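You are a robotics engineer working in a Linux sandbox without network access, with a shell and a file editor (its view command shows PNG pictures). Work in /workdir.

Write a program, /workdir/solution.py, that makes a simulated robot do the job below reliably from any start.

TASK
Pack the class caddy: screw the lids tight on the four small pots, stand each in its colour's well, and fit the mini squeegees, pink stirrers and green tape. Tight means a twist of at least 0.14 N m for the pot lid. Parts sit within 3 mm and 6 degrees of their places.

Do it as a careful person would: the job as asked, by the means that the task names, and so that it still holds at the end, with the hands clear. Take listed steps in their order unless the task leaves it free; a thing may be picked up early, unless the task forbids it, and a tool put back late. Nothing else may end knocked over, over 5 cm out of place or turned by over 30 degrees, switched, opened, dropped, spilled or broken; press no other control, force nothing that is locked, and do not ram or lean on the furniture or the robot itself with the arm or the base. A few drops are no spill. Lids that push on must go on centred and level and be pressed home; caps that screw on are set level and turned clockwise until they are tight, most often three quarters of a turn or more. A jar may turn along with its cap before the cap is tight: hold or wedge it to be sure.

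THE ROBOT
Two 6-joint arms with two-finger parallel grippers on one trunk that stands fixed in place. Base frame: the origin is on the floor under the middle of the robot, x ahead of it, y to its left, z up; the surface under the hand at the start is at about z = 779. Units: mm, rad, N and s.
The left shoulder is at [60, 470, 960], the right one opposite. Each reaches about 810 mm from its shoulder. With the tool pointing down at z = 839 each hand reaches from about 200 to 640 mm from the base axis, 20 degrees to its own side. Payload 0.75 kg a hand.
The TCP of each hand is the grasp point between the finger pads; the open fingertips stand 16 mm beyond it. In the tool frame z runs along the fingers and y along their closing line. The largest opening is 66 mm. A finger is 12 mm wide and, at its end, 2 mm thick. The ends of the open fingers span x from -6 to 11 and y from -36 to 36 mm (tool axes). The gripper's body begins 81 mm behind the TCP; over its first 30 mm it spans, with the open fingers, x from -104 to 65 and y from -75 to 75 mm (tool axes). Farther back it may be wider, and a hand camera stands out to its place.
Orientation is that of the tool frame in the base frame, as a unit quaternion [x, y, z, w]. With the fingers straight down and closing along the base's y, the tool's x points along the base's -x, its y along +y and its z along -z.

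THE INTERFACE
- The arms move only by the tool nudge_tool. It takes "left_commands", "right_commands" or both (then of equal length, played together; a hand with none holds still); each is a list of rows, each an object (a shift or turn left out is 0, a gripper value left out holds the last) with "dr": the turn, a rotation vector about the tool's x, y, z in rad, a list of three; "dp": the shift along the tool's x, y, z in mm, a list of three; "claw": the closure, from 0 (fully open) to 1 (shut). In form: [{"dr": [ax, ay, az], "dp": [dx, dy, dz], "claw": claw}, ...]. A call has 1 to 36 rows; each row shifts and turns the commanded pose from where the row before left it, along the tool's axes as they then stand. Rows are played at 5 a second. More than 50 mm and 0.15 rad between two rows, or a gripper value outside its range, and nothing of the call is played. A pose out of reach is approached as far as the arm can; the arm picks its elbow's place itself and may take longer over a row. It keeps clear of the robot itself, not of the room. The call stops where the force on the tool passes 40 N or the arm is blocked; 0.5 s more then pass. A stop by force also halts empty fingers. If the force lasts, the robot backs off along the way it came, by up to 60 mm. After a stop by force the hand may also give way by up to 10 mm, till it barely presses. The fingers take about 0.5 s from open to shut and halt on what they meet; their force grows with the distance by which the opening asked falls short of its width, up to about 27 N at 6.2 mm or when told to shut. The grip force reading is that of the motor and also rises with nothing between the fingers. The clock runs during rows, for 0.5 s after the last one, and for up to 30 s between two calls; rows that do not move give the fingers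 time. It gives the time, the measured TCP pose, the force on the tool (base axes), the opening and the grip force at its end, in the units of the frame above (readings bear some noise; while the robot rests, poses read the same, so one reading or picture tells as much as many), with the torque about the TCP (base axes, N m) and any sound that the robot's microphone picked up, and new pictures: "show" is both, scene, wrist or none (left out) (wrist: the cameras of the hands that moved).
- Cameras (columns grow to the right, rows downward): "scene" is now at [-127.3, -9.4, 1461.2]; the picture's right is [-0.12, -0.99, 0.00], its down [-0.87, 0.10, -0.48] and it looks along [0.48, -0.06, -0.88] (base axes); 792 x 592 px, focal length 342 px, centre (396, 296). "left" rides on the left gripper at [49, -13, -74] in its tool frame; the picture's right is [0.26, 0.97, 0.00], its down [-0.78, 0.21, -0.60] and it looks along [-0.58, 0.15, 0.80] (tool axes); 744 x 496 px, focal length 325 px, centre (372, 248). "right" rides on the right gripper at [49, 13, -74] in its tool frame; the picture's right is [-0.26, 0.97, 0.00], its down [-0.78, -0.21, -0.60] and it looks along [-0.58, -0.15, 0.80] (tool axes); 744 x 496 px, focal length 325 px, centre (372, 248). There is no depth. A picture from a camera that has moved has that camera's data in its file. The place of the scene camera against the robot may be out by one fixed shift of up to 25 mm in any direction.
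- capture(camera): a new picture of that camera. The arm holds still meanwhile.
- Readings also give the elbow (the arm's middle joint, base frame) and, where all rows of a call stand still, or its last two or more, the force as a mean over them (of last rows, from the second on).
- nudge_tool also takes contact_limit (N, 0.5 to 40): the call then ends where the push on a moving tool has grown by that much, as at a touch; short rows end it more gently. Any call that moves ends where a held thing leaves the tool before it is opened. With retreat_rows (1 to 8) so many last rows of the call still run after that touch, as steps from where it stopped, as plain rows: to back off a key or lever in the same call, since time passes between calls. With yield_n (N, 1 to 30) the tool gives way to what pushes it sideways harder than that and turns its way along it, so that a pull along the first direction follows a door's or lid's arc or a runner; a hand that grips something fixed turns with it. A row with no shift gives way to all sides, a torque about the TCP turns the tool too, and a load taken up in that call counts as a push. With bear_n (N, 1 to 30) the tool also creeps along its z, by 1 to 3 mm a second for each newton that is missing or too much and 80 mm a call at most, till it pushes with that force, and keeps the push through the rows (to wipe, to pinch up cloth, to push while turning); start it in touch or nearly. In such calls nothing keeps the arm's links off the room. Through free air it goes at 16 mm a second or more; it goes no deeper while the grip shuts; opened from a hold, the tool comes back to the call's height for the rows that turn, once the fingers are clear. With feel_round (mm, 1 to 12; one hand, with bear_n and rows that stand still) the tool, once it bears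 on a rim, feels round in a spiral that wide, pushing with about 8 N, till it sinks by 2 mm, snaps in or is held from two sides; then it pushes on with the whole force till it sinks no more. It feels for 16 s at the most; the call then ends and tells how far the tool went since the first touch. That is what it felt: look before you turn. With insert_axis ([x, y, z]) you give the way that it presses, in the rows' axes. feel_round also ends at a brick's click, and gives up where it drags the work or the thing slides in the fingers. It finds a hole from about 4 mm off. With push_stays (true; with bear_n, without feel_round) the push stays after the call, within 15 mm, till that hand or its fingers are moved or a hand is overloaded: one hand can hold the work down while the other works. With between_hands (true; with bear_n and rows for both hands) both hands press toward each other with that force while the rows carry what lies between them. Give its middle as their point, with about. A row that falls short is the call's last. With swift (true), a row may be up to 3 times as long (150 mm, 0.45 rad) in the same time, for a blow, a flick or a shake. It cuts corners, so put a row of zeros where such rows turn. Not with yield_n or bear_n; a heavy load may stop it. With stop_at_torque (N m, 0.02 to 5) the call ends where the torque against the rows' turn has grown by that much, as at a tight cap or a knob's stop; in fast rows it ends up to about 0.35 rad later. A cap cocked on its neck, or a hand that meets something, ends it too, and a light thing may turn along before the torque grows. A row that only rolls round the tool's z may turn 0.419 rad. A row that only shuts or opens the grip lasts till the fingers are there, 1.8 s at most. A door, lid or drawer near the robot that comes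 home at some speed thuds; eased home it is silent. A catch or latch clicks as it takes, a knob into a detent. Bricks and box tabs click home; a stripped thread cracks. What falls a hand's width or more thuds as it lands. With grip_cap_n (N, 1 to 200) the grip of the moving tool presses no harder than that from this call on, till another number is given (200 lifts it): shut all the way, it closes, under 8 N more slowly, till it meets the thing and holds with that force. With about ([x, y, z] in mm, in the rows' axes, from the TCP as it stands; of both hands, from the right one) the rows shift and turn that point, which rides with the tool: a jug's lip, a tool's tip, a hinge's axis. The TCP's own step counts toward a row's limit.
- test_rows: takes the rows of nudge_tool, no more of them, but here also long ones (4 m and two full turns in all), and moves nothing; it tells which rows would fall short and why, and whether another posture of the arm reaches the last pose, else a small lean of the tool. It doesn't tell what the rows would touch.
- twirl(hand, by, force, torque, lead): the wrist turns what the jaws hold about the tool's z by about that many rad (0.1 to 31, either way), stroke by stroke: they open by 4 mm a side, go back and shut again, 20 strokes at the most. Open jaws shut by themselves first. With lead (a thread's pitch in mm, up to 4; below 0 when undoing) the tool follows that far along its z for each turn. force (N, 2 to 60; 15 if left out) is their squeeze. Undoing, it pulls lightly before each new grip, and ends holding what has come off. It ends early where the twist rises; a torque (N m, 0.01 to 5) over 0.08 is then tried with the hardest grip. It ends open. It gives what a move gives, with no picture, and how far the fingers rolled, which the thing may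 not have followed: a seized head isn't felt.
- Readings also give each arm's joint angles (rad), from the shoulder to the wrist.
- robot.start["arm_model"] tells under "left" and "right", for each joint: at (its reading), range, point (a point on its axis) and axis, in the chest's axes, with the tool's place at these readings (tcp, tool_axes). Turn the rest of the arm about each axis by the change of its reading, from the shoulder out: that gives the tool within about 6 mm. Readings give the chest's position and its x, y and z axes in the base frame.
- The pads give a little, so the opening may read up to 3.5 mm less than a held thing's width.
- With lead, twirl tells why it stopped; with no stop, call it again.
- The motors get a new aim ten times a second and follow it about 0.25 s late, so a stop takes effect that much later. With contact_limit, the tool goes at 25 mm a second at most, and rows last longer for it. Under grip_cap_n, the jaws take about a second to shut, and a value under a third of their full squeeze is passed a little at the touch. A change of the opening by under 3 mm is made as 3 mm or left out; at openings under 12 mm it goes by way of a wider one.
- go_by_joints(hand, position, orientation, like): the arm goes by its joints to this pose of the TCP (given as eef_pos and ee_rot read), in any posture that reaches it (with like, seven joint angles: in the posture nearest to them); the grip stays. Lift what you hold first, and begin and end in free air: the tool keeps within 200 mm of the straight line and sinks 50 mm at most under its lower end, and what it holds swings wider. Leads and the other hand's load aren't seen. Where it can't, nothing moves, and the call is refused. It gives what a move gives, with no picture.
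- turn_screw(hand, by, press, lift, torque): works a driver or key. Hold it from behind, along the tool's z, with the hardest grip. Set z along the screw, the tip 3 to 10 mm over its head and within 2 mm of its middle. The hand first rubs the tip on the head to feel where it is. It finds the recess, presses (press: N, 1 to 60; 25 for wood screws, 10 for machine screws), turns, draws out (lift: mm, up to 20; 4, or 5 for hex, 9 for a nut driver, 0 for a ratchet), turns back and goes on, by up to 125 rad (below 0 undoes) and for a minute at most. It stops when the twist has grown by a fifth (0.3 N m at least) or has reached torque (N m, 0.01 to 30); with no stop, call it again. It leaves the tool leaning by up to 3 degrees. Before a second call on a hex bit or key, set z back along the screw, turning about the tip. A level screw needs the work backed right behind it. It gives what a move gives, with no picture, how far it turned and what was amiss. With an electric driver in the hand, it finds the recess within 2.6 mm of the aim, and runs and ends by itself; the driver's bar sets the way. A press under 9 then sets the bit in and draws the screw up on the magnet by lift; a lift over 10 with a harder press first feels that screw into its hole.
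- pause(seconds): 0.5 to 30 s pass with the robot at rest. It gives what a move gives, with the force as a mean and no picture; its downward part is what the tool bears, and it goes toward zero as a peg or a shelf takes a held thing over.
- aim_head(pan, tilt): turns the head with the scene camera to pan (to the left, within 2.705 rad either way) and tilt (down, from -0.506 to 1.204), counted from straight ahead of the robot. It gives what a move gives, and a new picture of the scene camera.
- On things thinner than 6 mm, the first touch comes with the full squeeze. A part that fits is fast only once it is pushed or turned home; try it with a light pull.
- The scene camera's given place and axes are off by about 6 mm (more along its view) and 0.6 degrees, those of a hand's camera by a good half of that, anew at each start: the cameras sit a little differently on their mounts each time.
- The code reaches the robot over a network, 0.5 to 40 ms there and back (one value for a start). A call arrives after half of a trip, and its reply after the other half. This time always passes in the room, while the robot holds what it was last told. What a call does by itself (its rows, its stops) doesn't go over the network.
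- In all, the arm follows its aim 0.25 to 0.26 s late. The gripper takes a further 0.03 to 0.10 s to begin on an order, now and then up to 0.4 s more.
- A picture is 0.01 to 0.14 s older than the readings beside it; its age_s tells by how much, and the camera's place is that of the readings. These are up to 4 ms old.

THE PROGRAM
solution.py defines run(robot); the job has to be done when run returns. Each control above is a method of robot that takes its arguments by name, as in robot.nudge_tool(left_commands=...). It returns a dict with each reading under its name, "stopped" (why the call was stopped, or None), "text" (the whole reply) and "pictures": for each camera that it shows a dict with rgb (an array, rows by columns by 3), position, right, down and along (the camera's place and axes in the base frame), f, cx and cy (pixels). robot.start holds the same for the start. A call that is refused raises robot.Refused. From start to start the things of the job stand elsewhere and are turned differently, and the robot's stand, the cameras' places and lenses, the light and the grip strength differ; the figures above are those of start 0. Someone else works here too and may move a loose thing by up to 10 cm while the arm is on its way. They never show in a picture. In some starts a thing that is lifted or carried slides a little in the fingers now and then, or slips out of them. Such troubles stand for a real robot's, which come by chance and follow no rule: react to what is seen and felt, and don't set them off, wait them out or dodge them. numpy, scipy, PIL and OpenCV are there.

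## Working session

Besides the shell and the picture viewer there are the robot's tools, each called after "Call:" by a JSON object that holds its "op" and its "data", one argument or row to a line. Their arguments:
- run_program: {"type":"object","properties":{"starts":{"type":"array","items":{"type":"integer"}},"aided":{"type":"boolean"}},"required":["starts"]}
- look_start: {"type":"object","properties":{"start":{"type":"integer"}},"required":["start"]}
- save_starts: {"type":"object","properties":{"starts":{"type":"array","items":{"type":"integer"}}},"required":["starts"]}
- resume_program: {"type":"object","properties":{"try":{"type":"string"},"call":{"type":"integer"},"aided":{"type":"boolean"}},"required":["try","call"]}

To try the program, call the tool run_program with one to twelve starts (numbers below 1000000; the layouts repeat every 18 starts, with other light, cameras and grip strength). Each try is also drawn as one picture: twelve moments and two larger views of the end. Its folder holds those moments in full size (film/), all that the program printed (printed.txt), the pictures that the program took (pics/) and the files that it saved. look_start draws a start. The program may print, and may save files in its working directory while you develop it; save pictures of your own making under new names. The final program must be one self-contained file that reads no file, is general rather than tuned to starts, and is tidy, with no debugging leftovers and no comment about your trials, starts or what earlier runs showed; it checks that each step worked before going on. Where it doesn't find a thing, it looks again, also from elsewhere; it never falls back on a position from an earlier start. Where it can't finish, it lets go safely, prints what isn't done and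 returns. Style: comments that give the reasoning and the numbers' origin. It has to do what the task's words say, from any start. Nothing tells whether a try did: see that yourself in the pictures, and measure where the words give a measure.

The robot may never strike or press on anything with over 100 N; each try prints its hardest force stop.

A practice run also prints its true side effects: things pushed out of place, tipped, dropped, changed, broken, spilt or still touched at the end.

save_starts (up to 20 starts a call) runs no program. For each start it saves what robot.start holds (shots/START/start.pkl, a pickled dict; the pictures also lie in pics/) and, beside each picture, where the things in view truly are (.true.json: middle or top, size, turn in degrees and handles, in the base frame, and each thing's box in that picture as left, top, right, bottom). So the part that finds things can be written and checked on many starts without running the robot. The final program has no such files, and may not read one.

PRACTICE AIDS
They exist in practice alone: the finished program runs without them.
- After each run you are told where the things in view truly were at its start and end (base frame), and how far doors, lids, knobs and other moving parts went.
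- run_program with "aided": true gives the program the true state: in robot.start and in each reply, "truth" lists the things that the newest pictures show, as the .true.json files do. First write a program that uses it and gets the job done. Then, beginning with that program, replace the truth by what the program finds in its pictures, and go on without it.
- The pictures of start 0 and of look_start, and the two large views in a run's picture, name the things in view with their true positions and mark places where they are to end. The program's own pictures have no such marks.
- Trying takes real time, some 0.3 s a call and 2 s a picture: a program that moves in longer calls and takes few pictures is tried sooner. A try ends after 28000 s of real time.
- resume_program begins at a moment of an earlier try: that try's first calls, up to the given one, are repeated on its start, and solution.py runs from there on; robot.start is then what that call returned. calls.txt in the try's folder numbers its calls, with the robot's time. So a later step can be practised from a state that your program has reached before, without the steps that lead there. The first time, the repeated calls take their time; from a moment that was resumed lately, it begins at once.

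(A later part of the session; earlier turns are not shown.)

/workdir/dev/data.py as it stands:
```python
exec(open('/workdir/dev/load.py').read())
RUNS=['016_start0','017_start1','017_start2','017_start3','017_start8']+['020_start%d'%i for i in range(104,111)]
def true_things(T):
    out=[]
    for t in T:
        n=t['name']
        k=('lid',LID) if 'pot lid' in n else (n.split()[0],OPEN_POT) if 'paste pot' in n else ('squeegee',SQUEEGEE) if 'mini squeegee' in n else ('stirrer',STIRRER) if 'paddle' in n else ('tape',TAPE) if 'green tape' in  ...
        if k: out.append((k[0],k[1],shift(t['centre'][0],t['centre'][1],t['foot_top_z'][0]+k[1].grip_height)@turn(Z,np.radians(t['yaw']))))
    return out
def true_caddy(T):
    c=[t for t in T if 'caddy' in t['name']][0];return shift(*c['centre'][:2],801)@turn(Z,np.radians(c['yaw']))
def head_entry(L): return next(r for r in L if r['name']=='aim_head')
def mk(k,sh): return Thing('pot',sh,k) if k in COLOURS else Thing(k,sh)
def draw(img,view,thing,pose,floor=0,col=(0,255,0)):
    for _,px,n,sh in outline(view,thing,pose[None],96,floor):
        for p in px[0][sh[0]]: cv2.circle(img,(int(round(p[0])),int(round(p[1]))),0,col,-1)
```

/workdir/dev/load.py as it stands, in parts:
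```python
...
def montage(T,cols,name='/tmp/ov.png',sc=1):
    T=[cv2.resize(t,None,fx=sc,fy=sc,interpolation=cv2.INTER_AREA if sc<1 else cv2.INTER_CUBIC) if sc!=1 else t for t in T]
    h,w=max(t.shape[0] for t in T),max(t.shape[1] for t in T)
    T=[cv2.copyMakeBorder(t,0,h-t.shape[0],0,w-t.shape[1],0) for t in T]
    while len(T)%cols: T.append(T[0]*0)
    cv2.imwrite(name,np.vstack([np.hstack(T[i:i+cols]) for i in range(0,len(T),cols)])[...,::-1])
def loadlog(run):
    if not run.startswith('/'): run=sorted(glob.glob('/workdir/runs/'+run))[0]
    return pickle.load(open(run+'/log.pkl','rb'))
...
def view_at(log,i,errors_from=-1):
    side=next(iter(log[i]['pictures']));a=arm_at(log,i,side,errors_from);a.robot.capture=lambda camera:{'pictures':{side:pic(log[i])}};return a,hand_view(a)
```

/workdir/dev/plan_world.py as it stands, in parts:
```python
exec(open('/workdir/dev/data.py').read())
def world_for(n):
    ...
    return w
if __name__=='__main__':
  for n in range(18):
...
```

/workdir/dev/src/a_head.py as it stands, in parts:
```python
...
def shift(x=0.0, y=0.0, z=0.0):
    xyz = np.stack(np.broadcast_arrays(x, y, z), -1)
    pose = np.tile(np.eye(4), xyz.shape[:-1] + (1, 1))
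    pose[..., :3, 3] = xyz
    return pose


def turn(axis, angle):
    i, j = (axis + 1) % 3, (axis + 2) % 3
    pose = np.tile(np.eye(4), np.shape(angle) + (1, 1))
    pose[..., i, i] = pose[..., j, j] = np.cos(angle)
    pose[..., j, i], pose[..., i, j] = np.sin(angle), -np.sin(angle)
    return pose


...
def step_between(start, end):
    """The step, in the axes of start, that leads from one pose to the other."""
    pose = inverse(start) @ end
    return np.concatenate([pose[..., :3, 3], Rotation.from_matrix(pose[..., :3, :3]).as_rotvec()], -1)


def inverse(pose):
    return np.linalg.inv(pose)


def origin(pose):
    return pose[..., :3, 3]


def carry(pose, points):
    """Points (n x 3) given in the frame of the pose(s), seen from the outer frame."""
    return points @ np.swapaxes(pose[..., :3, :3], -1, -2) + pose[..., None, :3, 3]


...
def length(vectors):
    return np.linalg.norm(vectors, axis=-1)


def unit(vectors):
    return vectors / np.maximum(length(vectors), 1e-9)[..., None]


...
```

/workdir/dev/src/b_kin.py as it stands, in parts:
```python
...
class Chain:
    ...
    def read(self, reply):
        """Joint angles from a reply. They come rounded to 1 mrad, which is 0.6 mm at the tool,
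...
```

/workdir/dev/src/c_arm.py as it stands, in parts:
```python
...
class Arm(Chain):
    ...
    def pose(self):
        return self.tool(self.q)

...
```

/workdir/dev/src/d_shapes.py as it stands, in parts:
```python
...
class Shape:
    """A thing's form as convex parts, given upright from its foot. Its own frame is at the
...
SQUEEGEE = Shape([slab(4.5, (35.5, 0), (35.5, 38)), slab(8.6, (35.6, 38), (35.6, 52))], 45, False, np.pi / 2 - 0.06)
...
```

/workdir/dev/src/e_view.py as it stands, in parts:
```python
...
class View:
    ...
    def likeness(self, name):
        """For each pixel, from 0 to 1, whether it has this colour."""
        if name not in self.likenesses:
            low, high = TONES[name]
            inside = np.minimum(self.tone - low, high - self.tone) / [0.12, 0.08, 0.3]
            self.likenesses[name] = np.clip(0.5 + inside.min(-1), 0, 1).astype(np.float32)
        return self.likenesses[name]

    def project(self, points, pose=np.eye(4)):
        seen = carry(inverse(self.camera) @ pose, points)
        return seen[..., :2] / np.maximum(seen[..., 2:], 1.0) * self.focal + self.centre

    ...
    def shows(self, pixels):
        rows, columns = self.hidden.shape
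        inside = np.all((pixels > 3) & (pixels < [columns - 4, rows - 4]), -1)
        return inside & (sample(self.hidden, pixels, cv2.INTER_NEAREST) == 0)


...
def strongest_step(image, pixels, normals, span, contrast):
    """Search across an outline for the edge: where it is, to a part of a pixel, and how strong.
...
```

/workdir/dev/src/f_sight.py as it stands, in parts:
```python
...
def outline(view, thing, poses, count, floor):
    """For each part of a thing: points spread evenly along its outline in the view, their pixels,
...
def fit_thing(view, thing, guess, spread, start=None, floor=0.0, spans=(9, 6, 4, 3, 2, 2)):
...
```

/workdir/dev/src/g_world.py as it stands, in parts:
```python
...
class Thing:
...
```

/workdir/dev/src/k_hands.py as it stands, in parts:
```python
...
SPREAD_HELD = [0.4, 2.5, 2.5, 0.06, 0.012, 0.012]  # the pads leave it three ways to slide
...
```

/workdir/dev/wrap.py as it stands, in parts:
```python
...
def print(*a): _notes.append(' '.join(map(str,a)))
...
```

```bash
cd /workdir; python3 - <<'E'
exec(open('dev/data.py').read())
for run,rng in (('025_start19',(560,700)),('025_start20',(510,730))):
    L=loadlog(run);C=true_caddy([r for r in L if r['name']=='aim_head'][-1]['truth']);last=None
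    for i in range(*rng):
        r=L[i]
        if not r['pictures']: continue
        c=[t for t in r['truth'] if 'caddy' in t['name']]
        if c: C=true_caddy(r['truth'])
        s=' | '.join('%s %s t%d y%d'%(t['name'][:4],(inverse(C)@np.r_[t['centre'],1])[:3].round(1),t['tilt'],t['yaw']) for t in r['truth'] if any(k in t['name'] for k in('mini squeegee','paddle')) and length((inverse(C)@np.r_[t['centre'],1])[:2]-[0,38])<110)
        print(i,'.'.join(r['stack'][-3:-1]),s)
print([ (t['name'],t['tilt']) for t in L[0]['truth']])
E
cat shots/0/pics/*scene*.true.json | head -c 2500
```

```text
560 run.check_seat 
562 attempt.update 
566 bring.pick 
576 run.look mini [-96.  46.  39.] t1 y-93
583 enter.look mini [-95.  41.  31.] t6 y-92
591 enter.look mini [-95.  41.  31.] t7 y-91
601 enter.look mini [-96.  41.  29.] t7 y-91
605 push_home.look mini [-96.  40.  12.] t9 y-90
608 run.check_seat mini [-96.  40.  11.] t8 y-90
610 attempt.update mini [-96.  40.  11.] t8 y-90
613 bring.pick mini [-96.  40.  11.] t8 y-90
627 run.look mini [-96.  40.  11.] t8 y-90 | mini [-46.  37.  39.] t1 y90
631 enter.look mini [-96.  40.  11.] t8 y-90 | mini [-46.  38.  29.] t5 y90
634 push_home.look mini [-96.  40.  11.] t8 y-90 | mini [-45.  39.  11.] t5 y90
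637 run.check_seat mini [-96.  40.  11.] t8 y-90 | mini [-45.  40.  11.] t8 y90
639 attempt.update mini [-96.  40.  11.] t8 y-90 | mini [-45.  40.  11.] t8 y90
642 bring.pick mini [-96.  40.  11.] t8 y-90 | mini [-45.  40.  11.] t8 y90
654 run.look mini [-96.  40.  11.] t8 y-90 | padd [66. 34. 56.] t2 y-89 | mini [-45.  40.  11.] t8 y90
658 enter.look mini [-96.  40.  11.] t8 y-90 | padd [67. 36. 48.] t1 y-89 | mini [-45.  40.  11.] t8 y90
662 push_home.look mini [-96.  40.  11.] t8 y-90 | padd [68. 37. 28.] t0 y-89 | mini [-45.  40.  11.] t8 y90
665 run.check_seat mini [-96.  40.  11.] t8 y-90 | padd [68. 37. 27.] t0 y-89 | mini [-45.  40.  11.] t8 y90
667 attempt.update mini [-96.  40.  11.] t8 y-90 | padd [68. 37. 27.] t0 y-89 | mini [-45.  40.  11.] t8 y90
670 bring.pick mini [-96.  40.  11.] t8 y-90 | padd [68. 37. 27.] t0 y-89 | mini [-45.  40.  11.] t8 y90
683 run.look mini [-96.  40.  11.] t8 y-90 | padd [68. 37. 27.] t0 y-89 | mini [-45.  40.  11.] t8 y90 | padd [103.  38.  58.] t1 y-91
690 enter.look mini [-96.  40.  11.] t8 y-90 | padd [68. 37. 27.] t0 y-89 | mini [-45.  40.  11.] t8 y90 | padd [104.  38.  45.] t0 y-91
694 push_home.look mini [-96.  40.  11.] t8 y-90 | padd [68. 37. 27.] t0 y-89 | mini [-45.  40.  11.] t8 y90 | padd [102.  39.  28.] t3 y-90
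699 attempt.update mini [-96.  40.  11.] t8 y-90 | padd [68. 37. 27.] t0 y-89 | mini [-45.  40.  11.] t8 y90
512 bring.pick 
522 run.look mini [-91.4  34.1  37. ] t3 y-86
528 enter.look mini [-94.   38.3  29. ] t6 y-85
538 enter.look mini [-93.9  39.3  29. ] t7 y-86
541 push_home.look mini [-95.8  40.5  11. ] t6 y-85
544 run.check_seat mini [-95.8  40.5  11. ] t8 y-85
546 attempt.update mini [-95.8  40.5  11. ] t8 y-85
550 bring.pick mini [-95.8  40.5  11. ] t8 y-85
563 bring.put_down mini [-95.8  40.5  11. ] t8 y-85
573 bring.pick mini [-95.8  40.5  11. ] t8 y-85
576 bring.pick mini [-95.8  40.5  11. ] t8 y-85
589 run.look mini [-95.8  40.5  11. ] t8 y-85 | mini [-41.   35.7  40. ] t2 y-85
596 enter.look mini [-95.8  40.5  11. ] t8 y-85 | mini [-44.9  38.1  28. ] t6 y-85
602 attempt.update mini [-95.8  40.5  11. ] t8 y-85
605 run.look mini [-95.8  40.5  11. ] t8 y-85 | mini [-42.9  36.9  38. ] t7 y-85
612 enter.look mini [-95.8  40.5  11. ] t8 y-85 | mini [-44.8  39.1  28. ] t7 y-85
618 attempt.update mini [-95.8  40.5  11. ] t8 y-85
621 run.look mini [-95.8  40.5  11. ] t8 y-85 | mini [-41.9  37.8  40. ] t7 y-86
628 enter.look mini [-95.8  40.5  11. ] t8 y-85 | mini [-43.9  38.   27. ] t7 y-86
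634 attempt.update mini [-95.8  40.5  11. ] t8 y-85
637 run.look mini [-95.8  40.5  11. ] t8 y-85 | mini [-42.9  37.9  39. ] t7 y-85
644 enter.look mini [-95.8  40.5  11. ] t8 y-85 | mini [-43.8  39.   31. ] t7 y-85
654 enter.look mini [-95.8  40.5  11. ] t8 y-85 | mini [-43.7  40.   31. ] t7 y-86
657 push_home.look mini [-95.8  40.5  11. ] t8 y-85 | mini [-44.7  40.   11. ] t6 y-85
660 run.check_seat mini [-95.8  40.5  11. ] t8 y-85 | mini [-43.6  41.   11. ] t8 y-85
662 attempt.update mini [-95.8  40.5  11. ] t8 y-85 | mini [-43.6  41.   11. ] t8 y-85
665 bring.pick mini [-95.8  40.5  11. ] t8 y-85 | mini [-43.6  41.   11. ] t8 y-85
676 run.look mini [-95.8  40.5  11. ] t8 y-85 | mini [-43.6  41.   11. ] t8 y-85 | padd [67.5 37.3 59. ] t1 y-91
683 enter.look mini [-95.8  40.5  11. ] t8 y-85 | mini [-43.6  41.   11. ] t8 y-85 | padd [66.5 37.3 52. ] t1 y-90
691 enter.look mini [-95.8  40.5  11. ] t8 y-85 | mini [-43.6  41.   11. ] t8 y-85 | padd [68.4 36.2 47. ] t0 y-89
695 push_home.look mini [-95.8  40.5  11. ] t8 y-85 | mini [-43.6  41.   11. ] t8 y-85 | padd [67.4 36.3 30. ] t1 y-88
698 run.check_seat mini [-95.8  40.5  11. ] t8 y-85 | mini [-43.6  41.   11. ] t8 y-85 | padd [67.4 36.3 28. ] t1 y-88
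700 attempt.update mini [-95.8  40.5  11. ] t8 y-85 | mini [-43.6  41.   11. ] t8 y-85 | padd [67.4 36.3 28. ] t1 y-88
703 bring.pick mini [-95.8  40.5  11. ] t8 y-85 | mini [-43.6  41.   11. ] t8 y-85 | padd [67.4 36.3 28. ] t1 y-88
713 run.look mini [-95.8  40.5  11. ] t8 y-85 | padd [102.5  36.2  60. ] t1 y-86 | mini [-43.6  41.   11. ] t8 y-85 | padd [67.4 36.3 28. ] t1 y-88
719 enter.look mini [-95.8  40.5  11. ] t8 y-85 | padd [103.5  35.1  46. ] t0 y-86 | mini [-43.6  41.   11. ] t8 y-85 | padd [67.4 36.3 28. ] t1 y-88
724 attempt.update mini [-95.8  40.5  11. ] t8 y-85 | mini [-43.6  41.   11. ] t8 y-85 | padd [67.4 36.3 28. ] t1 y-88
726 run.look mini [-95.8  40.5  11. ] t8 y-85 | padd [98.2 32.6 61. ] t1 y-85 | mini [-43.6  41.   11. ] t8 y-85 | padd [67.4 36.3 28. ] t1 y-88
[('class caddy', 0), ('red paste pot', 0), ('yellow paste pot', 0), ('white paste pot', 0), ('blue paste pot', 0), ('mini squeegee', 0), ('paddle stirrer', 0), ('mini squeegee', 0), ('paddle stirrer', 0), ('green tape roll', 0), ('pot lid', 0), ('pot lid', 0), ('pot lid', 0), ('pot lid', 0), ('drying block', 0)]
{"time_s": 0.0, "things": [{"name": "class caddy", "centre": [438.0, 44.0, 800.0], "size": [250.0, 125.0, 42.0], "yaw": -97.0, "tilt": 0, "foot_top_z": [779.0, 821.0], "box": [294, 209, 399, 255]}, {"name": "red paste pot", "centre": [280.0, 167.0, 797.0], "size": [44.0, 44.0, 36.0], "yaw": 171.0, "tilt": 0, "foot_top_z": [779.0, 815.0], "box": [285, 278, 308, 302]}, {"name": "yellow paste pot", "centre": [415.0, 285.0, 797.0], "size": [44.0, 44.0, 36.0], "yaw": -96.0, "tilt": 0, "foot_top_z": [779.0, 815.0], "box": [237, 235, 261, 258]}, {"name": "white paste pot", "centre": [312.0, 288.0, 797.0], "size": [44.0, 44.0, 36.0], "yaw": -155.0, "tilt": 0, "foot_top_z": [779.0, 815.0], "box":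 [231, 271, 255, 294]}, {"name": "blue paste pot", "centre": [489.0, 253.0, 797.0], "size": [44.0, 44.0, 36.0], "yaw": -1.0, "tilt": 0, "foot_top_z": [779.0, 815.0], "box": [254, 211, 275, 233]}, {"name": "mini squeegee", "centre": [400.0, -193.0, 810.0], "size": [36.0, 9.0, 52.0], "yaw": -100.0, "tilt": 0, "foot_top_z": [784.0, 836.0], "box": [438, 222, 455, 233]}, {"name": "paddle stirrer", "centre": [390.0, -249.0, 826.0], "size": [16.0, 4.0, 85.0], "yaw": -100.0, "tilt": 0, "foot_top_z": [784.0, 869.0], "box": [468, 215, 477, 234]}, {"name": "mini squeegee", "centre": [449.0, -202.0, 810.0], "size": [36.0, 9.0, 52.0], "yaw": -100.0, "tilt": 0, "foot_top_z": [784.0, 836.0], "box": [439, 207, 455, 217]}, {"name": "paddle stirrer", "centre": [439.0, -258.0, 826.0], "size": [16.0, 4.0, 85.0], "yaw": -100.0, "tilt": 0, "foot_top_z": [784.0, 869.0], "box": [467, 199, 477, 218]}, {"name": "green tape roll", "centre": [266.0, -225.0, 786.0], "size": [41.0, 41.0, 15.0], "yaw": -122.0, "tilt": 0, "foot_top_z": [779.0, 794.0], "box": [460, 272, 479, 291]}, {"name": "pot lid", "centre": [281.0, 90.0, 785.0], "size": [46.0, 46.0, 12.0], "yaw": -164.0, "tilt": 0, "foot_top_z": [779.0, 791.0], "box": [321, 279, 342, 299]}, {"name": "pot lid", "centre": [219.0, -5.0, 785.0], "size": [46.0, 46.0, 12.0], "yaw": -126.0, "tilt": 0, "foot_top_z": [779.0, 791.0], "box": [364, 299, 386, 317]}, {"name": "pot lid", "centre": [235.0, 234.0, 785.0], "size": [46.0, 46.0, 12.0], "yaw": 173.0, "tilt": 0, "foot_top_z": [779.0, 791.0], "box": [255, 303, 278, 324]}, {"name": "pot lid", "centre": [279.0, -95.0, 785.0], "size": [46.0, 46.0, 12.0], "yaw": -61.0, "tilt": 0, "foot_top_z": [779.0, 791.0], "box": [402, 273, 422, 292]}, {"name": "drying block", "centre": [421.0, -221.0, 793.0], "size": [104.0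,
```

```bash
cd /workdir; cat > dev/zoom.py <<'E'
exec(open('/workdir/dev/data.py').read())
def zoom(items,name='mini squeegee',half=38,px=440):
    T=[]
    for run,i,k in items:
        L=loadlog(run) if run not in cache else cache[run];cache[run]=L
        a,v=view_at(L,i);t=sorted([t for t in L[i]['truth'] if name in t['name']],key=lambda t:length(t['centre']-origin(v.camera)))[k]
        c=v.project(np.array([t['centre']]))[0];r=half*v.focal/carry(inverse(v.camera),np.array([t['centre']]))[0,2]
        M=np.array([[px/2/r,0,px/2-c[0]*px/2/r],[0,px/2/r,px/2-c[1]*px/2/r]])
        im=cv2.warpAffine(v.rgb,M,(px,px),flags=cv2.INTER_CUBIC);im=(255*(im/255.)**0.6).astype(np.uint8)
        cv2.putText(im,'%s %d t%d'%(run[-2:],i,t['tilt']),(3,14),0,0.5,(255,255,255));T.append(im)
    montage(T,4)
cache={}
if __name__=='__main__': zoom(*eval(sys.argv[1]))
E
python3 dev/zoom.py "([('025_start19',566,0),('025_start19',576,0),('025_start19',627,0),('025_start19',654,0),('025_start20',522,0),('025_start20',563,0),('025_start20',573,0),('025_start20',576,0),('025_start20',589,0),('025_start20',550,0),('025_start19',811,0),('025_start20',805,0)],)"
```

```text
(no output)
```

View /tmp/ov.png

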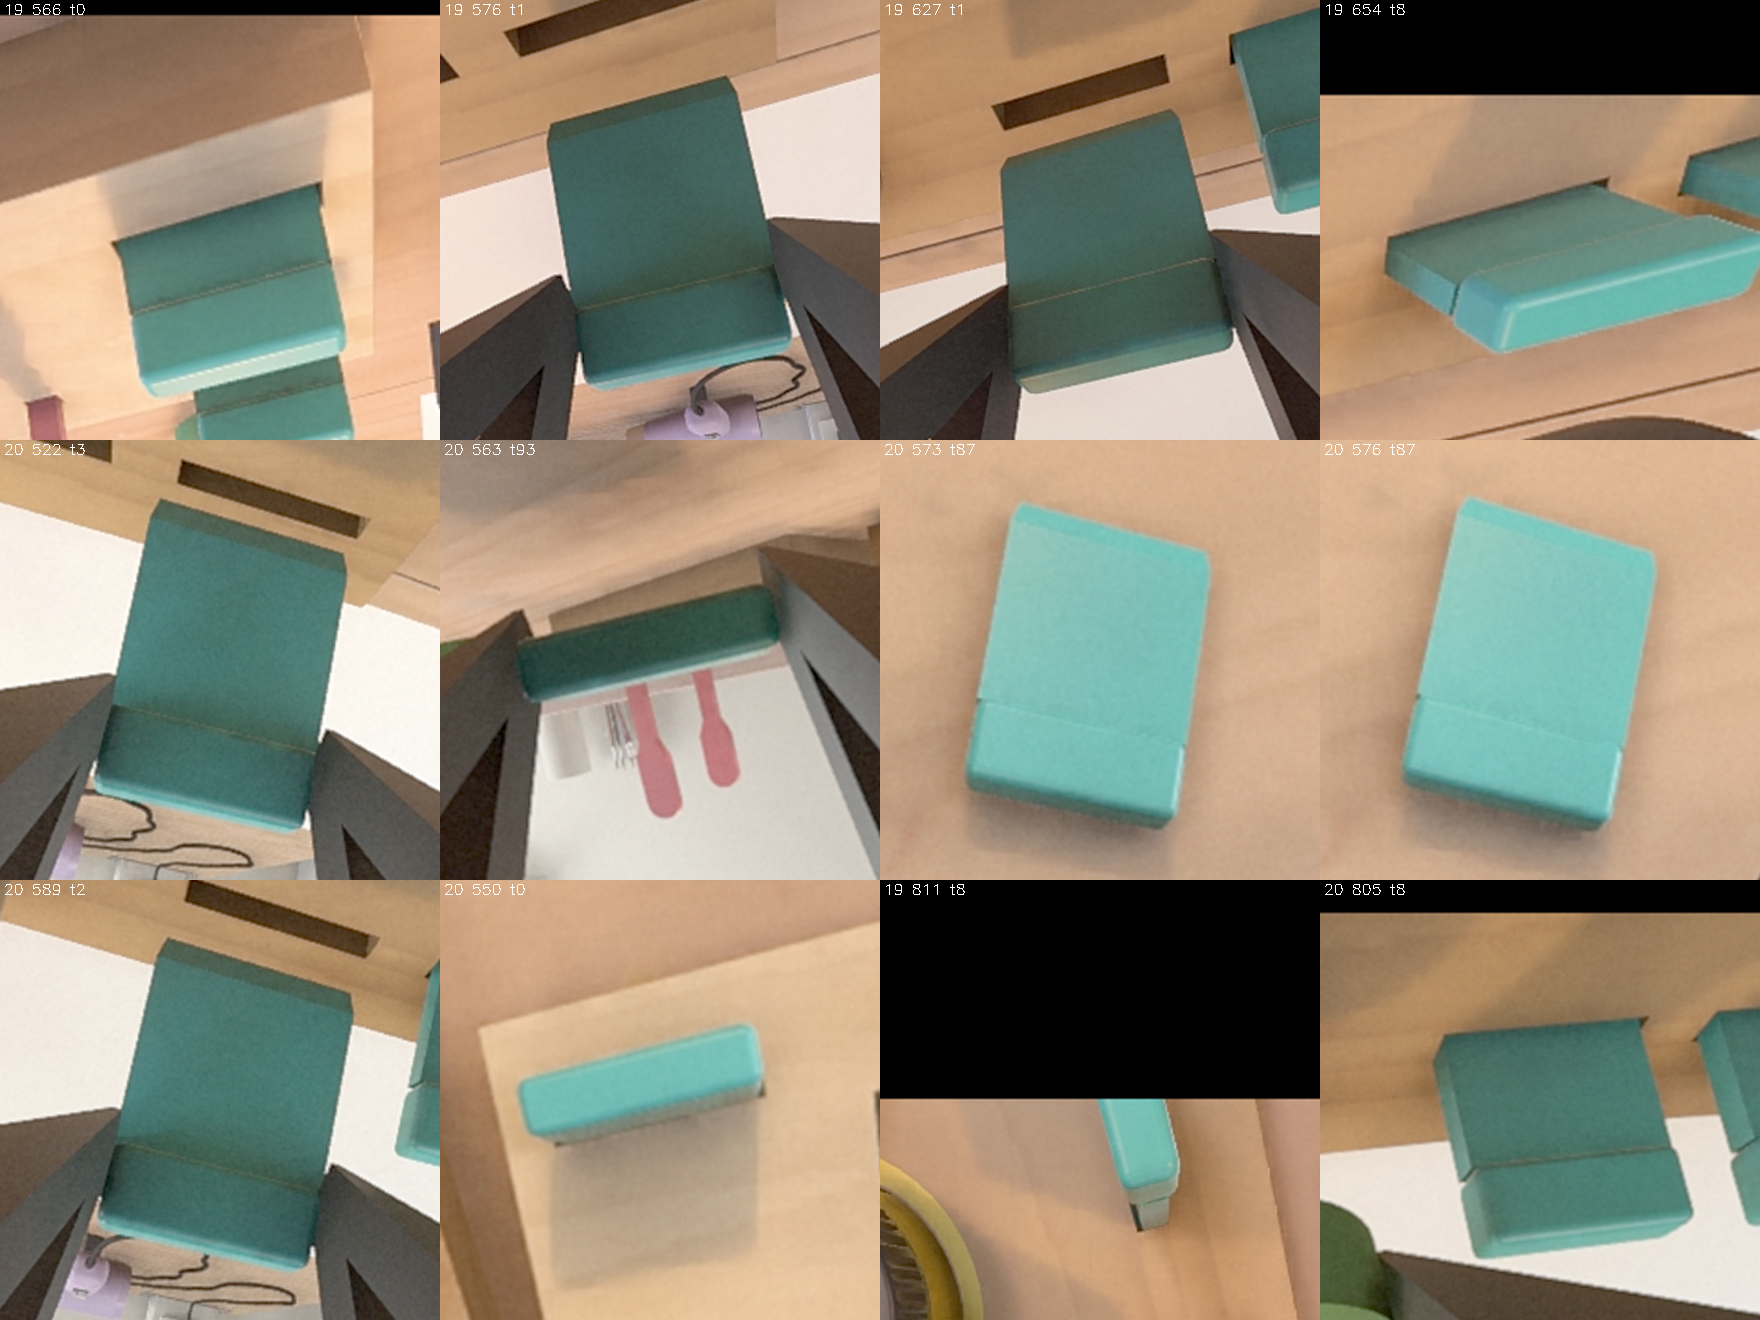

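```bash
cd /workdir; python3 - <<'E'
exec(open('dev/zoom.py').read().split("if __name__")[0])
L=loadlog('025_start20');C=true_caddy([r for r in L if r['name']=='aim_head'][-1]['truth']);last=None
for i in range(726,len(L)):
    r=L[i]
    if not r['pictures']: continue
    s=' | '.join('%s %s t%d y%d'%(t['name'][:4],t['centre'],t['tilt'],t['yaw']) for t in r['truth'] if any(k in t['name'] for k in('paddle','caddy')))
    print(i,'.'.join(r['stack'][-3:-1]),s)
zoom([('025_start19',642,0),('025_start19',654,0),('025_start19',683,0),('025_start19',811,0),('025_start20',665,0),('025_start20',676,0),('025_start20',713,0),('025_start20',563,0)],'paddle',45)
E
```

```text
726 run.look clas [541.0, 20.0, 800.0] t0 y-85 | padd [582.0, -75.0, 862.0] t1 y-85 | padd [583.0, -44.0, 829.0] t1 y-88
733 enter.look clas [541.0, 20.0, 800.0] t0 y-85 | padd [584.0, -80.0, 848.0] t1 y-85 | padd [583.0, -44.0, 829.0] t1 y-88
738 attempt.update clas [541.0, 20.0, 800.0] t0 y-85 | padd [351.0, -413.0, 1040.0] t31 y-80 | padd [583.0, -44.0, 829.0] t1 y-88
740 run.look clas [541.0, 20.0, 800.0] t0 y-85 | padd [582.0, -76.0, 861.0] t1 y-84 | padd [583.0, -44.0, 829.0] t1 y-88
743 enter.look clas [541.0, 20.0, 800.0] t0 y-85 | padd [584.0, -80.0, 849.0] t0 y-84 | padd [583.0, -44.0, 829.0] t1 y-88
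747 push_home.look clas [541.0, 20.0, 800.0] t0 y-85 | padd [586.0, -80.0, 830.0] t1 y-84 | padd [583.0, -45.0, 829.0] t1 y-88
752 attempt.update clas [541.0, 20.0, 800.0] t0 y-86 | padd [351.0, -414.0, 1038.0] t30 y-80 | padd [584.0, -45.0, 829.0] t1 y-88
754 run.look clas [541.0, 20.0, 800.0] t0 y-86 | padd [586.0, -77.0, 859.0] t2 y-83 | padd [584.0, -45.0, 829.0] t1 y-88
761 enter.look clas [541.0, 20.0, 800.0] t0 y-86 | padd [584.0, -79.0, 847.0] t0 y-83 | padd [584.0, -45.0, 829.0] t1 y-88
766 attempt.update clas [541.0, 20.0, 800.0] t0 y-86 | padd [352.0, -415.0, 1037.0] t29 y-79 | padd [584.0, -45.0, 829.0] t1 y-88
768 run.look clas [541.0, 20.0, 800.0] t0 y-86 | padd [582.0, -76.0, 860.0] t1 y-82 | padd [584.0, -45.0, 829.0] t1 y-88
775 enter.look clas [541.0, 20.0, 800.0] t0 y-86 | padd [584.0, -79.0, 850.0] t1 y-82 | padd [584.0, -45.0, 829.0] t1 y-88
779 push_home.look clas [541.0, 20.0, 800.0] t0 y-86 | padd [586.0, -80.0, 829.0] t0 y-82 | padd [583.0, -45.0, 829.0] t0 y-88
784 attempt.update clas [540.0, 20.0, 800.0] t0 y-86 | padd [349.0, -414.0, 1037.0] t30 y-79 | padd [582.0, -45.0, 829.0] t1 y-88
786 set_aside.put_down clas [540.0, 20.0, 800.0] t0 y-86 | padd [340.0, -208.0, 840.0] t29 y-79 | padd [582.0, -45.0, 829.0] t1 y-88
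793 bring.pick clas [540.0, 20.0, 800.0] t0 y-86 | padd [363.0, -219.0, 781.0] t90 y-69 | padd [582.0, -45.0, 829.0] t1 y-88
805 run.look clas [540.0, 20.0, 800.0] t0 y-86 | padd [363.0, -219.0, 781.0] t90 y-69 | padd [582.0, -45.0, 829.0] t1 y-88
812 enter.look clas [540.0, 20.0, 800.0] t0 y-86 | padd [363.0, -219.0, 781.0] t90 y-69 | padd [583.0, -45.0, 829.0] t1 y-88
822 enter.look clas [540.0, 20.0, 800.0] t0 y-86 | padd [363.0, -219.0, 781.0] t90 y-69 | padd [583.0, -45.0, 828.0] t0 y-88
826 push_home.look clas [540.0, 20.0, 800.0] t0 y-86 | padd [363.0, -219.0, 781.0] t90 y-69 | padd [585.0, -45.0, 828.0] t3 y-88
829 run.check_seat clas [540.0, 20.0, 800.0] t0 y-86 | padd [363.0, -219.0, 781.0] t90 y-69 | padd [586.0, -45.0, 828.0] t6 y-86
832 attempt.update clas [540.0, 20.0, 800.0] t0 y-86 | padd [363.0, -219.0, 781.0] t90 y-69 | padd [586.0, -45.0, 828.0] t6 y-86
835 attempt.update clas [540.0, 20.0, 800.0] t0 y-86 | padd [363.0, -219.0, 781.0] t90 y-69 | padd [586.0, -45.0, 828.0] t6 y-86
838 attempt.update clas [540.0, 20.0, 800.0] t0 y-86 | padd [363.0, -219.0, 781.0] t90 y-69 | padd [586.0, -45.0, 828.0] t6 y-86
841 attempt.update clas [540.0, 20.0, 800.0] t0 y-86 | padd [363.0, -219.0, 781.0] t90 y-69 | padd [586.0, -45.0, 828.0] t6 y-86
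844 attempt.update clas [540.0, 20.0, 800.0] t0 y-86 | padd [363.0, -219.0, 781.0] t90 y-69 | padd [586.0, -45.0, 828.0] t6 y-86
```

View /tmp/ov.png

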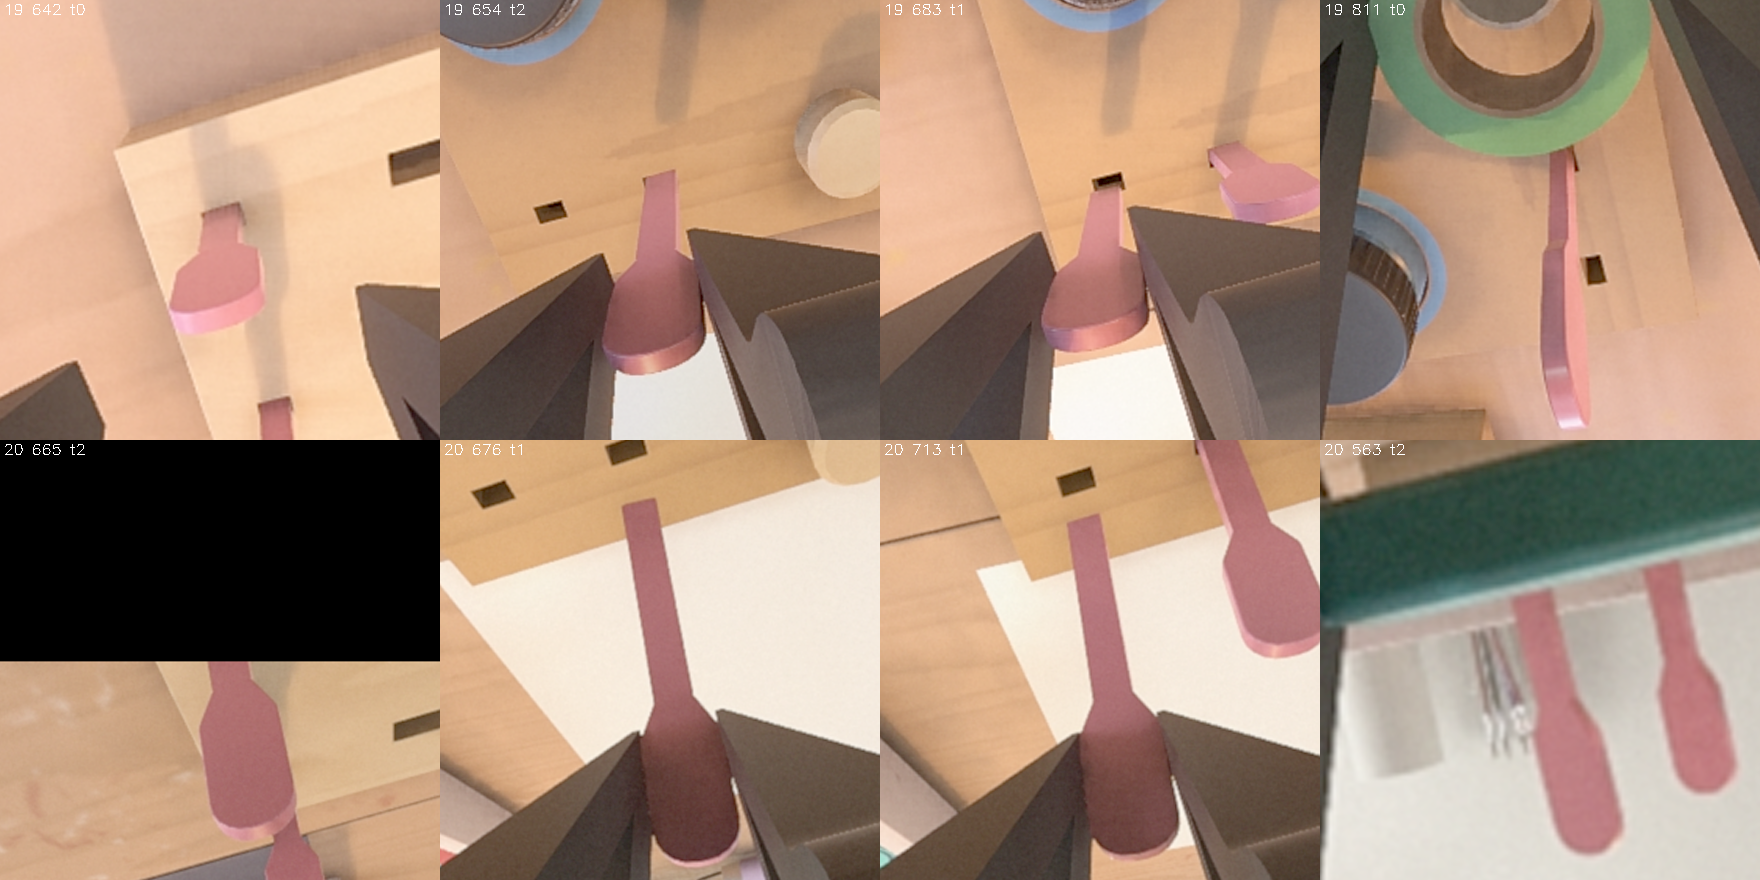

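```bash
cd /workdir; cat > /tmp/shapefit.py <<'E'
exec(open('/workdir/dev/data.py').read())
def mkshape(p):
    W,T,Lt,dx,dy,z0,HW,T0,T1,r,top=p
    c=r*0.586
    blade=np.array([[x*w/2,y*t/2,z] for w,t,z in((W-2*dx,T-2*dy,0),(W,T,Lt),(W,T,z0)) for x in(-1,1) for y in(-1,1)])
    lv=[(HW-2*c,T0-2*c,z0),(HW,T0-2*c,z0+c),(HW-2*c,T0,z0+c),(HW,T1-2*c,top-c),(HW-2*c,T1,top-c),(HW-2*c,T1-2*c,top)]
    handle=np.array([[x*w/2,y*t/2,z] for w,t,z in lv for x in(-1,1) for y in(-1,1)])
    return Shape([blade,handle],45,False)
obs=[]
for run in ('025_start19','025_start20'):
    L=loadlog(run)
    for i,r in enumerate(L):
        if not r['pictures'] or 'scene' in r['pictures'] or i<500: continue
        T=[t for t in r['truth'] if 'mini squeegee' in t['name']]
        if not T: continue
        a,v=view_at(L,i)
        for t in T:
            c=np.array(t['centre']);pc=carry(inverse(v.camera),c[None])[0]
            if pc[2]>190 or not v.shows(v.project(c[None]))[0]: continue
            floor=0
            if t['foot_top_z'][0]<790 and t['tilt']<20: floor=809.5 if t['tilt']<4 else 802.5
            th=Thing('squeegee',mkshape([36,5,4,1,1,38,36,9,9,1.5,52]))
            fits=[]
            for s in (1,-1):
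                g=shift(*c)@turn(Z,np.radians(t['yaw']))@turn(X,s*np.radians(t['tilt']))@shift(z=19)
                f=fit_thing(v,th,g,[2,2,2,0.006,0.01,0.012],floor=floor);fits.append((f.support-0.02*length(step_between(g,f.pose)[:3]),f,g))
            _,f,g=max(fits,key=lambda x:x[0])
            if f.support>0.6 and f.count>60: obs.append(dict(v=v,g=g,pose=f.pose,floor=floor,tag=(run[-2:],i,t['tilt']),held=a.width<37 and length(origin(a.pose)-c)<45,a=a));
print(len(obs),[o['tag'] for o in obs])
def cost(p,keep=False):
    th=Thing('squeegee',mkshape(p));tot=0
    for o in obs:
        f=fit_thing(o['v'],th,o['g'],[2,2,2,0.006,0.01,0.012],o['pose'],o['floor'],spans=(2,2))
        if keep: o['pose']=f.pose
        v=o['v'];ms=[]
        if 'im' not in o: o['im']=np.dstack([v.colour,cv2.GaussianBlur(v.likeness('squeegee'),(0,0),1.5)])
        for part in outline(v,th,f.pose[None],96,o['floor']):
            pts,px,n,sh=(c[0] for c in part)
            e,s=strongest_step(o['im'],px,n,3,lambda st:length(st[...,:3])*np.sqrt(np.clip(4*st[...,3],0,1)))
            m=np.where(s>3,np.sum((px-e)*n,-1),3)[sh];ms.append(m)
        m=np.concatenate(ms);tot+=np.mean(np.log1p((m/0.5)**2))+0.002*np.sum((step_between(o['g'],f.pose)/[2,2,2,0.006,0.01,0.012])**2)
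    return tot/len(obs)
p=np.array([36,5,4,1,1,38,36,9,9,1.5,52.]);best=cost(p,True);print(best)
for step in (0.8,0.4,0.4,0.2,0.2):
    for k in range(len(p)-1):
        for s in (1,-1):
            ok=False
            while True:
                q=p.copy();q[k]+=s*step;c=cost(q)
                if c<best-1e-4: p,best,ok=q,c,True
                else: break
            if ok: break
    best=cost(p,True);print(step,p,best,flush=True)
for name,sh in (('old',SQUEEGEE),('new',mkshape(p))):
    print(name,[ (o['tag'][1],round(float(np.degrees(step_between(o['g'],fit_thing(o['v'],Thing('squeegee',sh),o['g'],SPREAD_HELD,o['pose'],o['floor']).pose)[3])),1)) for o in obs if o['held']])
E
time python3 /tmp/shapefit.py
```

```text
37 [('19', 566, 0), ('19', 566, 0), ('19', 576, 1), ('19', 583, 6), ('19', 591, 7), ('19', 601, 7), ('19', 608, 8), ('19', 613, 0), ('19', 627, 1), ('19', 631, 5), ('19', 637, 8), ('19', 665, 8), ('20', 501, 85), ('20', 512, 87), ('20', 522, 3), ('20', 528, 6), ('20', 538, 7), ('20', 544, 8), ('20', 563, 93), ('20', 573, 87), ('20', 576, 87), ('20', 589, 8), ('20', 589, 2), ('20', 596, 6), ('20', 605, 8), ('20', 605, 7), ('20', 612, 7), ('20', 621, 8), ('20', 621, 7), ('20', 628, 7), ('20', 637, 8), ('20', 637, 7), ('20', 644, 7), ('20', 654, 7), ('20', 660, 8), ('20', 698, 8), ('20', 805, 8)]
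0.4464034053197646
0.8 [36.8  5.   5.6  1.   0.2 38.8 36.   9.   8.2  1.5 52. ] 0.3091054332668192
0.4 [36.8  4.6  6.   1.   0.2 38.4 36.   9.   8.2  1.5 52. ] 0.28977583624717895
0.4 [36.8  4.6  6.   1.   0.2 38.4 36.   8.6  8.6  1.5 52. ] 0.28425606216769517
0.2 [36.8  4.6  6.2  1.   0.2 38.4 36.   8.6  8.6  1.7 52. ] 0.28151941709164136
0.2 [36.8  4.4  6.4  1.   0.2 38.4 36.   8.6  8.6  1.7 52. ] 0.27950992634591465
old [(576, 6.9), (583, 6.3), (591, 6.6), (601, 6.1), (627, -4.4), (631, -5.2), (501, 7.7), (522, 6.1), (528, 5.9), (538, 5.8), (563, -0.1), (589, 6.0), (596, 5.6), (605, 6.6), (612, 5.6), (621, 6.6), (628, 6.2), (637, 5.8), (644, 6.4), (654, 6.1)]
new [(576, 1.0), (583, 0.4), (591, 1.0), (601, 0.8), (627, -0.7), (631, -1.4), (501, 4.1), (522, 0.2), (528, 1.1), (538, 1.1), (563, -0.4), (589, 0.7), (596, -0.0), (605, 0.6), (612, -0.4), (621, 0.9), (628, 0.6), (637, 0.1), (644, 1.6), (654, 0.7)]
real	0m47.732s
user	0m47.216s
sys	0m0.676s
```

```bash
cd /workdir; cat > /tmp/shapefit2.py <<'E'
src=open('/tmp/shapefit.py').read()
exec(src[:src.index('p=np.array([36,5')])
def report(p):
    th=Thing('squeegee',mkshape(p));R=[]
    for o in obs:
        f=fit_thing(o['v'],th,o['g'],[0.4,2.5,2.5,0.06,0.012,0.012] if 0 else [3,3,3,0.06,0.012,0.012],o['pose'],o['floor'])
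        ray=unit(origin(o['g'])-origin(o['v'].camera));d=origin(f.pose)-origin(o['g'])
        s=step_between(o['g'],f.pose)
        R.append((o['held'],d@ray,np.degrees(s[3])*np.sign(o['g'][:3,1]@ray),f.support,o['tag'][0]=='19'))
    R=np.array(R);h=R[:,0]>0
    print(p,'held ray %.2f (19: %.2f, 20: %.2f) sd %.2f lean %.2f sd %.2f sup %.2f'%(R[h,1].mean(),R[h&(R[:,4]>0),1].mean(),R[h&(R[:,4]==0),1].mean(),R[h,1].std(),np.median(R[h,2]),R[h,2].std(),R[h,3].mean()),'| other ray %.2f sd %.2f lean %.2f sd %.2f sup %.2f'%(R[~h,1].mean(),R[~h,1].std(),np.median(R[~h,2]),R[~h,2].std(),R[~h,3].mean()))
for p in ([36.8,4.4,6.4,1,0.2,38.4,36,8.6,8.6,1.7,52],[36.4,4.4,6.4,1,0.2,38.4,35.6,8.6,8.6,1.7,52],[36.4,4.5,5,1,0.5,38,35.6,8.6,8.6,1.5,52],[36.4,4.5,4,1,1,38,35.6,8.6,8.6,1.5,52],[36.2,4.5,4,0.8,0.8,38,35.6,8.6,8.6,1.5,52],[36,4.5,4,0.6,0.6,38,35.4,8.6,8.6,1.5,52]):
    p=np.array(p);report(p);print('   cost',cost(p,True))
E
python3 /tmp/shapefit2.py | tail -12
```

```text
[36.8  4.4  6.4  1.   0.2 38.4 36.   8.6  8.6  1.7 52. ] held ray 3.23 (19: 5.27, 20: 2.35) sd 1.48 lean -0.34 sd 1.15 sup 0.97 | other ray 3.04 sd 1.78 lean 0.59 sd 0.78 sup 0.98
   cost 0.2817723421414496
[36.4  4.4  6.4  1.   0.2 38.4 35.6  8.6  8.6  1.7 52. ] held ray 1.69 (19: 3.69, 20: 0.83) sd 1.36 lean 1.57 sd 0.98 sup 0.96 | other ray 1.59 sd 1.77 lean 0.77 sd 0.92 sup 0.98
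   cost 0.35923204228016514
[36.4  4.5  5.   1.   0.5 38.  35.6  8.6  8.6  1.5 52. ] held ray 1.97 (19: 4.07, 20: 1.07) sd 1.44 lean 0.73 sd 1.02 sup 0.98 | other ray 1.90 sd 1.75 lean 0.56 sd 0.83 sup 0.97
   cost 0.30105770030293616
[36.4  4.5  4.   1.   1.  38.  35.6  8.6  8.6  1.5 52. ] held ray 2.41 (19: 4.65, 20: 1.45) sd 1.53 lean -0.28 sd 1.03 sup 0.99 | other ray 1.94 sd 1.72 lean 0.55 sd 0.68 sup 0.97
   cost 0.2728686401051586
[36.2  4.5  4.   0.8  0.8 38.  35.6  8.6  8.6  1.5 52. ] held ray 1.49 (19: 3.70, 20: 0.55) sd 1.49 lean 0.81 sd 0.98 sup 0.98 | other ray 1.68 sd 1.80 lean 0.42 sd 0.74 sup 0.96
   cost 0.3070597203305289
[36.   4.5  4.   0.6  0.6 38.  35.4  8.6  8.6  1.5 52. ] held ray 0.60 (19: 2.73, 20: -0.31) sd 1.46 lean 2.08 sd 0.89 sup 0.97 | other ray 0.94 sd 1.81 lean 0.38 sd 1.01 sup 0.96
   cost 0.4560639927351895
```

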